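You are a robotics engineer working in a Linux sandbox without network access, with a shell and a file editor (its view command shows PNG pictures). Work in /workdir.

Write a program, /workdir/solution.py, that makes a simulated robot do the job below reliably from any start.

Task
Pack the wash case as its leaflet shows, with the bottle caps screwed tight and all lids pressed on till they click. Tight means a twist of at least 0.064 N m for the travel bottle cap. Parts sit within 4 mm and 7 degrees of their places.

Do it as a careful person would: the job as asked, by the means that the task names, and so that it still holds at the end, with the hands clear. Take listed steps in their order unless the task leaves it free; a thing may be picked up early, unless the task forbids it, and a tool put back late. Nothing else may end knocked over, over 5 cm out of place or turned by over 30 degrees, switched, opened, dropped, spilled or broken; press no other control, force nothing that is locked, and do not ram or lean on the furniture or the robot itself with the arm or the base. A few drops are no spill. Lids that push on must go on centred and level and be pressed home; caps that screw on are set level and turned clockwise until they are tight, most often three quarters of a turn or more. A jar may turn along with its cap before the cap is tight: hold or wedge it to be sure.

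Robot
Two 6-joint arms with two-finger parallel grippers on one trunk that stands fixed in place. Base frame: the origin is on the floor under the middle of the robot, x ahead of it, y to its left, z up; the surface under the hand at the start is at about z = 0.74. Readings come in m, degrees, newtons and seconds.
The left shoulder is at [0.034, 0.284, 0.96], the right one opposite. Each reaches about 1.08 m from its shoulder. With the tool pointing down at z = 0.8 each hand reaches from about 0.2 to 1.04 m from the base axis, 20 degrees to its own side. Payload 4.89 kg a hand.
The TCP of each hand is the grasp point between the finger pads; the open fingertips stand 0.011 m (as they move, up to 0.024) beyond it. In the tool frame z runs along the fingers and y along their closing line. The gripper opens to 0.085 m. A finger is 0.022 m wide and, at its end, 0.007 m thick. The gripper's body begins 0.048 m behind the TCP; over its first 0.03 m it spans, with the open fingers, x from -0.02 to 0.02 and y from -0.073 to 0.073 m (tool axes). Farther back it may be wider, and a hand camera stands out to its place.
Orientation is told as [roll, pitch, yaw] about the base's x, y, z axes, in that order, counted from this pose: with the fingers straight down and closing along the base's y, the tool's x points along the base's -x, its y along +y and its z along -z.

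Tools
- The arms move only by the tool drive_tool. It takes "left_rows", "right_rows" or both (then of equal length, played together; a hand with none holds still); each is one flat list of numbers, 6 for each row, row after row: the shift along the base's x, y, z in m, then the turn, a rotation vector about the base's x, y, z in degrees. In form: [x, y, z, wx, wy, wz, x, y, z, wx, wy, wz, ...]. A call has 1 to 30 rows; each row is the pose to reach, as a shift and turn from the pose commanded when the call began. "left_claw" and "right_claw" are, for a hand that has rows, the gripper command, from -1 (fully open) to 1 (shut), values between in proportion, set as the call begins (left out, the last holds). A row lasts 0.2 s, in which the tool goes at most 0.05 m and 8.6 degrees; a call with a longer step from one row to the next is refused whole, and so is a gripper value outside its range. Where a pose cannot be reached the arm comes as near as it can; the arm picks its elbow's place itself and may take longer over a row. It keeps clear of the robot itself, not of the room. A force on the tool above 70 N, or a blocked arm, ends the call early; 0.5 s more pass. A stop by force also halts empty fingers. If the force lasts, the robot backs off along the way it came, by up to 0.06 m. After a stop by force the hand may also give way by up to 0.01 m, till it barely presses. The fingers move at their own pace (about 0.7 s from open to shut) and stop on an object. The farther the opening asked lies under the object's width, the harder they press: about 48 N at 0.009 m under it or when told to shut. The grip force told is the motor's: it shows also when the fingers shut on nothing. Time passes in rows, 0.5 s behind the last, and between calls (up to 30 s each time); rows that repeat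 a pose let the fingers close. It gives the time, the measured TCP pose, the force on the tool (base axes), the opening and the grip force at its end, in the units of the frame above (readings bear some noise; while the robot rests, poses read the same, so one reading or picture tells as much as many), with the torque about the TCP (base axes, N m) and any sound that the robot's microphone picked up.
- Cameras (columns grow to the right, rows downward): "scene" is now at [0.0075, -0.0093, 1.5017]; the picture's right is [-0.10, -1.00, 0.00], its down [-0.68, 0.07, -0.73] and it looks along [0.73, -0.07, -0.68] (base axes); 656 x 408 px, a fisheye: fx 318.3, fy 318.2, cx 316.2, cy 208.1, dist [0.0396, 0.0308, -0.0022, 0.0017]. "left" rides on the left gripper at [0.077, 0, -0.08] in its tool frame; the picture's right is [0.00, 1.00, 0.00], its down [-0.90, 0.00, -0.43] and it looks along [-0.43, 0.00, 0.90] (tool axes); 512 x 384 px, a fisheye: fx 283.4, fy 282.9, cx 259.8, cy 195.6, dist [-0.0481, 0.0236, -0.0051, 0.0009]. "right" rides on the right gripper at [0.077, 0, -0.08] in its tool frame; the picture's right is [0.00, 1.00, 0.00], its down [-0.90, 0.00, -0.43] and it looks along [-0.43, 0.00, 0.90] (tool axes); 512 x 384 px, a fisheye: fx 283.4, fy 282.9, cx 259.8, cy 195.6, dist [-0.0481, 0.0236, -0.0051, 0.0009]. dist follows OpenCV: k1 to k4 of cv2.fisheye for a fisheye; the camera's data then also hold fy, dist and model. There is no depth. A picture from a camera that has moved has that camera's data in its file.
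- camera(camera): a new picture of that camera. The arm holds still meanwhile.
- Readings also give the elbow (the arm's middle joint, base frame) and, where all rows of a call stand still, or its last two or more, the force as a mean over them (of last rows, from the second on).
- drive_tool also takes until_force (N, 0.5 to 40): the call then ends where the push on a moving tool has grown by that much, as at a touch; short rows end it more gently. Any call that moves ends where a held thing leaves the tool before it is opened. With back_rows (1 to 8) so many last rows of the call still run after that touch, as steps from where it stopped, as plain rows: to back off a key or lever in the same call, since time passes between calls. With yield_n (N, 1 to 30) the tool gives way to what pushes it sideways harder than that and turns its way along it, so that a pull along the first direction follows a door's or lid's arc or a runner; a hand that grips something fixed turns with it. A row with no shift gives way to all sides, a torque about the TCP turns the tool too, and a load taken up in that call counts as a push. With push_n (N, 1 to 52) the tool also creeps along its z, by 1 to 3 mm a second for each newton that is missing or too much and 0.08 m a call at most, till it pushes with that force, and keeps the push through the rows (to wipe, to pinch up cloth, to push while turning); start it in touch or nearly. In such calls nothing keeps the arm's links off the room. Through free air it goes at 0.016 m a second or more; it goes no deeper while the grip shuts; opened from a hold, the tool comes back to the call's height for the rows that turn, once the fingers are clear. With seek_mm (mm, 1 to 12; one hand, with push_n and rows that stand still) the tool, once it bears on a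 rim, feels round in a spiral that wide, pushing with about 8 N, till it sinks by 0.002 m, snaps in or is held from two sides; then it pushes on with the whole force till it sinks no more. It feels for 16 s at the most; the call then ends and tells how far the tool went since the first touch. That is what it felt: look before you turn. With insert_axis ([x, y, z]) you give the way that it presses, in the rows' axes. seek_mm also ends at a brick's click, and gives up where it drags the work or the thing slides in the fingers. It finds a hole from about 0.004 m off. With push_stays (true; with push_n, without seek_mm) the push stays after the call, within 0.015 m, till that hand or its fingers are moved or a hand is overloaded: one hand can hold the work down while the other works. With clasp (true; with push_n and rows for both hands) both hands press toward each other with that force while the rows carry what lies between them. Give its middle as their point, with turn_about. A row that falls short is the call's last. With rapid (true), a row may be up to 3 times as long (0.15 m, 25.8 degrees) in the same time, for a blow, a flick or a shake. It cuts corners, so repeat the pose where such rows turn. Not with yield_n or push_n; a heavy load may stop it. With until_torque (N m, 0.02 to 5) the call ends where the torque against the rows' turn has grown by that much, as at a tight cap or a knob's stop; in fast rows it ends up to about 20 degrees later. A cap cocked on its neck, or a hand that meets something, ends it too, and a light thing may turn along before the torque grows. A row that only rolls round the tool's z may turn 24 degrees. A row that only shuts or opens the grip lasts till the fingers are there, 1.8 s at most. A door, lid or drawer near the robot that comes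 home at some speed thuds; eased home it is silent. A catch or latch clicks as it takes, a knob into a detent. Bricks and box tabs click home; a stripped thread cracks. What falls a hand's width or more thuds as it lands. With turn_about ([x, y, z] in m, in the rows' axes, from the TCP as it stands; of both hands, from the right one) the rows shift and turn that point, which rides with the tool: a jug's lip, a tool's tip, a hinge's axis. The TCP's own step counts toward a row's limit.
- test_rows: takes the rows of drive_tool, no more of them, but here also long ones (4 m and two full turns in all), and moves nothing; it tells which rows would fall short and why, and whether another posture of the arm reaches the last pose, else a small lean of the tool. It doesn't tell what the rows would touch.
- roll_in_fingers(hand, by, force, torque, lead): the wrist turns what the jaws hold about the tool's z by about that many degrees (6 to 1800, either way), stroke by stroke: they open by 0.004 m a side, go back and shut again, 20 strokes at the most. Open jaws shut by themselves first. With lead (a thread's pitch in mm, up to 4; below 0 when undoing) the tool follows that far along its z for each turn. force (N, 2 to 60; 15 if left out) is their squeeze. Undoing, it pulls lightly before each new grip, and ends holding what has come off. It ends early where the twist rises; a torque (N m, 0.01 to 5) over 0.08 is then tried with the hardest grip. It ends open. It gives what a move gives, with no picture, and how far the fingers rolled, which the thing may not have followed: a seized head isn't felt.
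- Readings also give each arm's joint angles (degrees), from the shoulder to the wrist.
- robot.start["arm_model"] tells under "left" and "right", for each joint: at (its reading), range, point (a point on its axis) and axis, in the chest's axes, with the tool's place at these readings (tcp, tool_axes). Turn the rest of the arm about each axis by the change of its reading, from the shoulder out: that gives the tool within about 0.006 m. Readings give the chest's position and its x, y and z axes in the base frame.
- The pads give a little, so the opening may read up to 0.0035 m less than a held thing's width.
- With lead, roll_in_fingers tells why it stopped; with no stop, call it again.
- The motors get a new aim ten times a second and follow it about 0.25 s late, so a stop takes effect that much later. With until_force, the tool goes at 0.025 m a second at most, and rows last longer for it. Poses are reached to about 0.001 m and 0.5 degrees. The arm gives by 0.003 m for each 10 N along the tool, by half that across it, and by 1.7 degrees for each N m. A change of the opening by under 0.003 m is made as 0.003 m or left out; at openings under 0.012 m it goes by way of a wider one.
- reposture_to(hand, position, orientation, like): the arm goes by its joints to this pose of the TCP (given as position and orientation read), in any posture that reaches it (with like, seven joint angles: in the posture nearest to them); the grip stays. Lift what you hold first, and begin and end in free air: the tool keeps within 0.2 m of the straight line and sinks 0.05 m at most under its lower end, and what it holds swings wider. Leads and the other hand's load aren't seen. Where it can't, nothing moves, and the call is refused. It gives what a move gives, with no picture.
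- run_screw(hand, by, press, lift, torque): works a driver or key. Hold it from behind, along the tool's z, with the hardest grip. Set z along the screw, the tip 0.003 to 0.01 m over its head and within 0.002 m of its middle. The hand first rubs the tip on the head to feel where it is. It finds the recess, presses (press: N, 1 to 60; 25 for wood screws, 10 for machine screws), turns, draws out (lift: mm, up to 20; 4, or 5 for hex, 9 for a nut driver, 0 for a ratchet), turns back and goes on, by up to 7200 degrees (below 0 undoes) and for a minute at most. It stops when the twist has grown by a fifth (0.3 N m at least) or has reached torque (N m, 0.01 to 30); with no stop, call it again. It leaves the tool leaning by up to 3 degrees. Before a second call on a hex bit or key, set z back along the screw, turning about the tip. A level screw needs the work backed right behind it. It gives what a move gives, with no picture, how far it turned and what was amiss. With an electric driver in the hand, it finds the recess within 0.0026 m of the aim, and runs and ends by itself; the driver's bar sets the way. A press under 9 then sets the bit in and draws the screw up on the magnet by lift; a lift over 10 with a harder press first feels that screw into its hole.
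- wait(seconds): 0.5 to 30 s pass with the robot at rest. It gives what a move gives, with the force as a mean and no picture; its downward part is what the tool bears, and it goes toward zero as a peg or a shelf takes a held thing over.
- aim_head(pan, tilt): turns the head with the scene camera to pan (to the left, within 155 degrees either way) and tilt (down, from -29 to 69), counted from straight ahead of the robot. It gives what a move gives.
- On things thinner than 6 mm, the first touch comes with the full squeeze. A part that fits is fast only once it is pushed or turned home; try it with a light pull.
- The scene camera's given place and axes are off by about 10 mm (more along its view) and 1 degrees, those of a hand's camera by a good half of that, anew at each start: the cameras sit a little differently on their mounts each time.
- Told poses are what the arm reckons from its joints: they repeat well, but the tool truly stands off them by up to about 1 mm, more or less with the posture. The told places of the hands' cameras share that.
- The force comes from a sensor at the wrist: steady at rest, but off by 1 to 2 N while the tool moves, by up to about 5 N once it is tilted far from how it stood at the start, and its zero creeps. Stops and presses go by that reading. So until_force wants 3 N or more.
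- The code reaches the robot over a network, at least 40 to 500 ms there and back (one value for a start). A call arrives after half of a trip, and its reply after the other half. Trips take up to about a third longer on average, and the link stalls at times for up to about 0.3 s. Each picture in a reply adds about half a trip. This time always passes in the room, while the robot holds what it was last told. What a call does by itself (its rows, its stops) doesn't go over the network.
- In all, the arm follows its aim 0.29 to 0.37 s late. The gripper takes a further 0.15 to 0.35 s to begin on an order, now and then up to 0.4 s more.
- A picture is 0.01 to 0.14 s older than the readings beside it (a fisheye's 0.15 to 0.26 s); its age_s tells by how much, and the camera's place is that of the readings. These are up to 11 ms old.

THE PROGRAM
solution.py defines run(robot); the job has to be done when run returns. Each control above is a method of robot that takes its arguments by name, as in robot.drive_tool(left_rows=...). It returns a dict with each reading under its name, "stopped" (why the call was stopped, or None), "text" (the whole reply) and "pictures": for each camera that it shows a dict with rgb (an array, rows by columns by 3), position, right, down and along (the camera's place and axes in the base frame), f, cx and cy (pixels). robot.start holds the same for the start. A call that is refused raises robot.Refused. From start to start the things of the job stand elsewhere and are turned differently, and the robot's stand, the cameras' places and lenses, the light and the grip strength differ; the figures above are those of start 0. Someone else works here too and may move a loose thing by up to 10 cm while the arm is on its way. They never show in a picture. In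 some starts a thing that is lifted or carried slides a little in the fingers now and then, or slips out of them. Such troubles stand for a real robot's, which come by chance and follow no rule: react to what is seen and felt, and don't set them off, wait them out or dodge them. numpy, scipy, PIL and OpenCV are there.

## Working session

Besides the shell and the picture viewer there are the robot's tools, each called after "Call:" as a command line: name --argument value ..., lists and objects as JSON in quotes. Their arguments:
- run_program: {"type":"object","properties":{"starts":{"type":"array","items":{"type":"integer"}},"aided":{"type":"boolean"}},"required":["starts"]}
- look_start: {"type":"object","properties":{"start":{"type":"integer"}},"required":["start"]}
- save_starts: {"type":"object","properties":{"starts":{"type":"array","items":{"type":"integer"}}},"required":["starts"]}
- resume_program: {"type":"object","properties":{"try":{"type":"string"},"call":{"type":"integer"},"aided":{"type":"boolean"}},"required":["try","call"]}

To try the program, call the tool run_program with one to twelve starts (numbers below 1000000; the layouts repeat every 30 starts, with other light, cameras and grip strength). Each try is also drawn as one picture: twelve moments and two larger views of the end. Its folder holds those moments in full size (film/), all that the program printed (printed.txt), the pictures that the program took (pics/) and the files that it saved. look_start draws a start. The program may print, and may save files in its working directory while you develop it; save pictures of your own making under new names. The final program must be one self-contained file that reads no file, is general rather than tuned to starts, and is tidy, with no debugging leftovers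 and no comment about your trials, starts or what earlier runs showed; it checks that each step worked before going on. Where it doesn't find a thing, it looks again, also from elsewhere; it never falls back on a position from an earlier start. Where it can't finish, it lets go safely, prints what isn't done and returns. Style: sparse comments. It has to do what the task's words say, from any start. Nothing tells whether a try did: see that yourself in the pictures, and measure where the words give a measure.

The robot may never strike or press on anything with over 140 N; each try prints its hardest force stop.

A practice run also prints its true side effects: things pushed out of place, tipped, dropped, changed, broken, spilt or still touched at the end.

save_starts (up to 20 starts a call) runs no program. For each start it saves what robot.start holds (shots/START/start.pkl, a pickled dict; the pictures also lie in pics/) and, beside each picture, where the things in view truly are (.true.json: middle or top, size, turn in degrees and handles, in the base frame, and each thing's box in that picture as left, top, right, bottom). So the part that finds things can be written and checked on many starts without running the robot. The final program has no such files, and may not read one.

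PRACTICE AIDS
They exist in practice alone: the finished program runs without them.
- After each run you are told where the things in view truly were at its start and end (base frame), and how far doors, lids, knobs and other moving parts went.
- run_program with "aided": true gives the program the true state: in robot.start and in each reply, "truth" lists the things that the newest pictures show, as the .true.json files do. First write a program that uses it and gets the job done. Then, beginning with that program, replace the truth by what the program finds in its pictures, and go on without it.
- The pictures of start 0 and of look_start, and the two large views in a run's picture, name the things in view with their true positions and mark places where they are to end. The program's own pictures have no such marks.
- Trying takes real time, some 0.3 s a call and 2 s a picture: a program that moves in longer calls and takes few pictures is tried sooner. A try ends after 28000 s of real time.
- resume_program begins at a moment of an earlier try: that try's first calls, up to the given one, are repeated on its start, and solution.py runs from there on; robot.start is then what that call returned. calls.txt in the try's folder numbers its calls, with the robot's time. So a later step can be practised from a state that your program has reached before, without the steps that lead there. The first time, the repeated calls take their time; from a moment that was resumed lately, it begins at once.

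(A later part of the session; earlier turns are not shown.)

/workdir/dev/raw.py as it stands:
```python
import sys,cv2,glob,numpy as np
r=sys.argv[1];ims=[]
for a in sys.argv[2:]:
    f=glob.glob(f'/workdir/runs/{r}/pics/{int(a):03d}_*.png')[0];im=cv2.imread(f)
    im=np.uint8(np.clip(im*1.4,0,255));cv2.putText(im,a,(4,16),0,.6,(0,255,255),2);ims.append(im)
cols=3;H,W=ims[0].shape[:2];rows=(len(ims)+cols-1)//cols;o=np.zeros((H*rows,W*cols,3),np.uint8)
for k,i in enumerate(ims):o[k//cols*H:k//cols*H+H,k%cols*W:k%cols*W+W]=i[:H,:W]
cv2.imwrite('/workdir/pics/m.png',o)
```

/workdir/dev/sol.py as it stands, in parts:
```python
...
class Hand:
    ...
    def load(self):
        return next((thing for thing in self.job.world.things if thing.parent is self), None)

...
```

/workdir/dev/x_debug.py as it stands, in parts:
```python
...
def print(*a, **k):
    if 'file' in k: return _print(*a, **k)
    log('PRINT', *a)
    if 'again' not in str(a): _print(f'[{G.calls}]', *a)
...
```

View /workdir/runs/061_start3022/film.png

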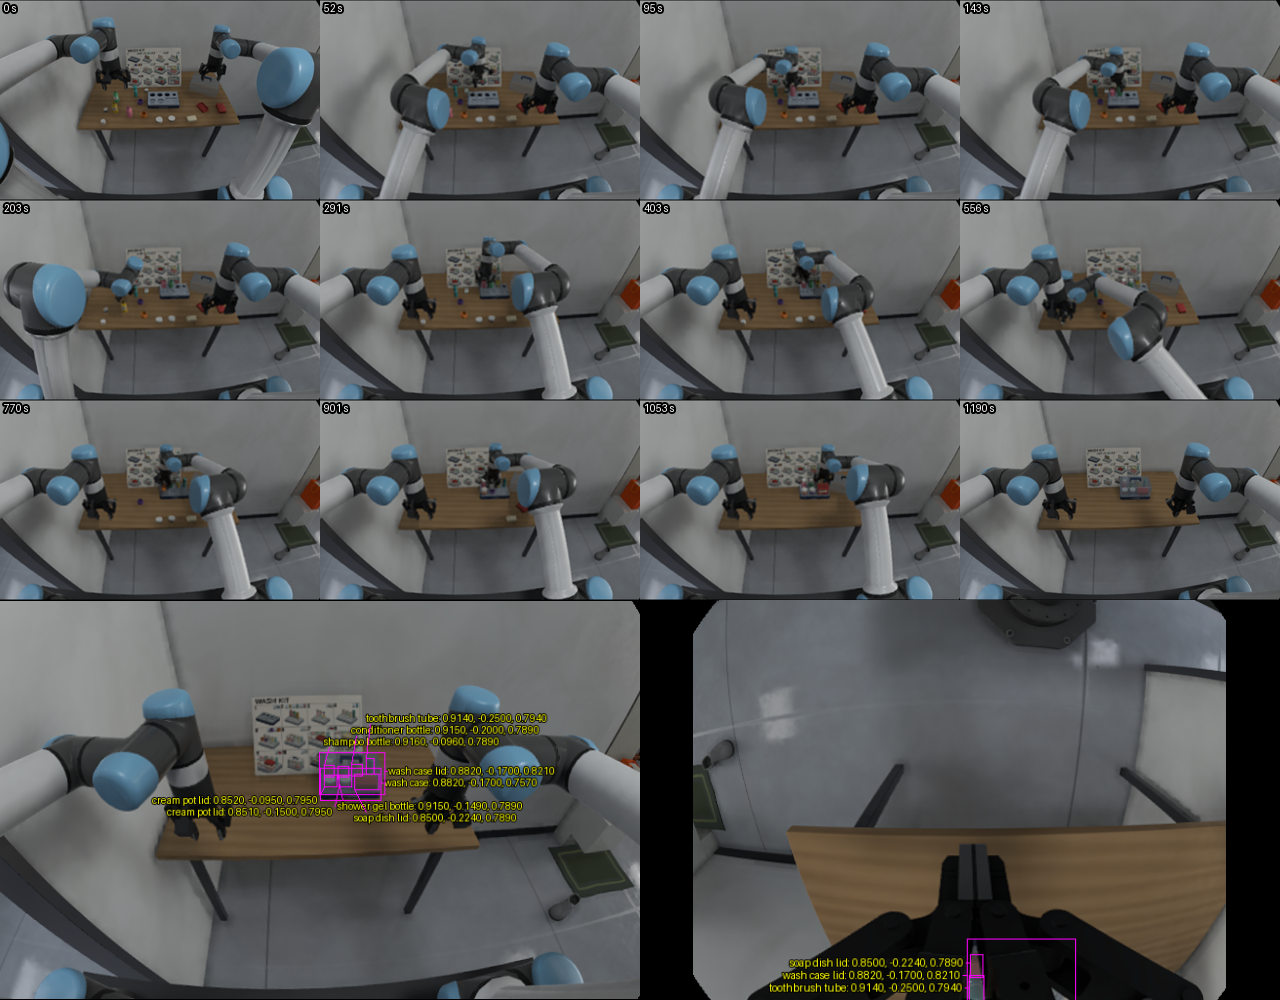

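```bash
cd /workdir; sed -n 68,100p runs/061_start3022/calls.txt | awk '{printf "%s:%s:%s ", $1,$2,substr($4,1,3)} END{print ""}'; python3 -B - <<'EOF'
import json,glob
for n in (69,73,75,79,89,91,95,98,102,104,108,112):
    f=glob.glob(f'/workdir/runs/061_start3022/pics/{n:03d}_*.json')[0]
    d=json.load(open(f)); print(n,[round(x,3) for x in d['position']],d.get('time_s'))
EOF
python3 -B dev/raw.py 061_start3022 75 79 89 91 95 98 102 104 108
```

```text
68:149.5:dri 69:151.5:dri 70:151.6:cam 71:154.8:dri 72:155.0:cam 73:160.6:dri 74:163.7:dri 75:163.8:cam 76:164.9:dri 77:167.6:dri 78:167.7:cam 79:168.8:dri 80:172.1:dri 81:172.2:cam 82:174.4:dri 83:174.5:cam 84:181.9:dri 85:185.0:dri 86:185.1:cam 87:192.3:dri 88:195.8:dri 89:195.9:cam 90:199.3:dri 91:201.4:dri 92:203.3:dri 93:207.5:dri 94:207.6:cam 95:213.7:dri 96:213.8:cam 97:216.8:dri 98:217.0:cam 99:221.4:dri 100:221.6:cam 
69 [0.799, 0.317, 0.945] None
73 [0.8, 0.316, 0.894] None
75 [0.801, 0.316, 0.894] None
79 [0.861, -0.117, 0.946] None
89 [0.861, -0.118, 0.98] None
91 [0.855, -0.16, 0.985] None
95 [0.734, 0.292, 0.985] None
98 [0.735, 0.292, 0.952] None
102 [0.735, 0.292, 0.902] None
104 [0.735, 0.292, 0.902] None
108 [0.855, -0.159, 0.956] None
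112 [0.708, 0.207, 0.939] None
```

View /workdir/pics/m.png

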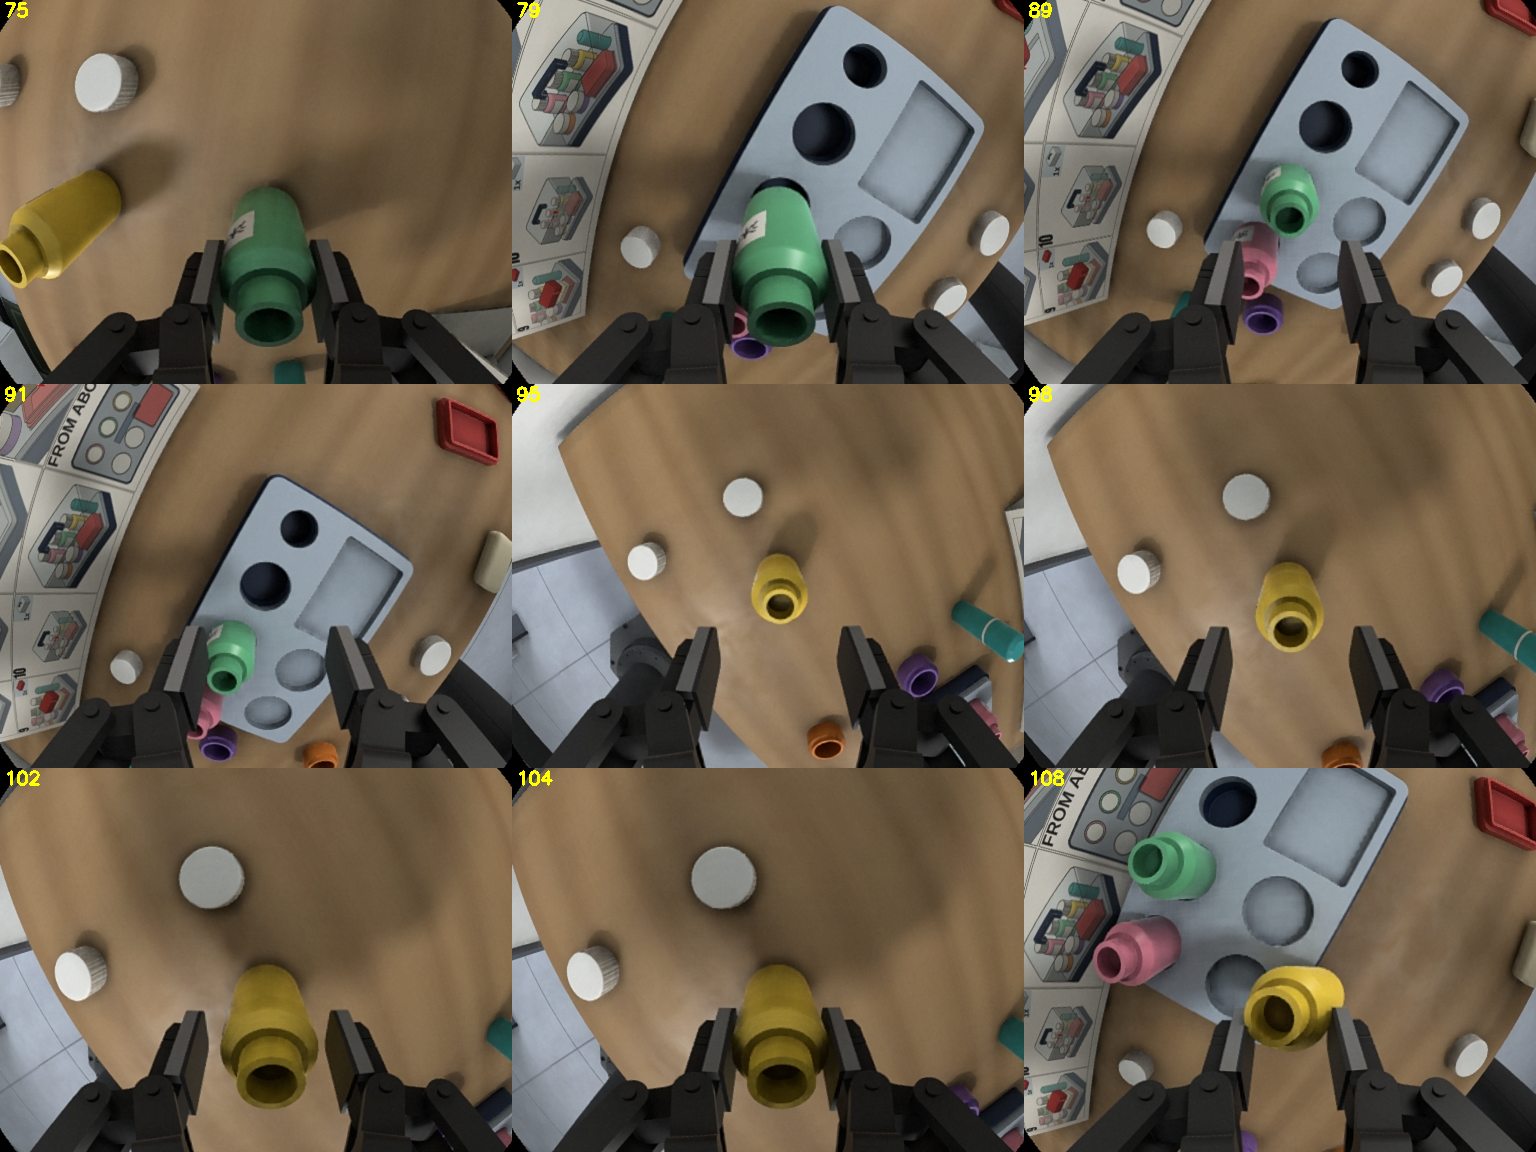

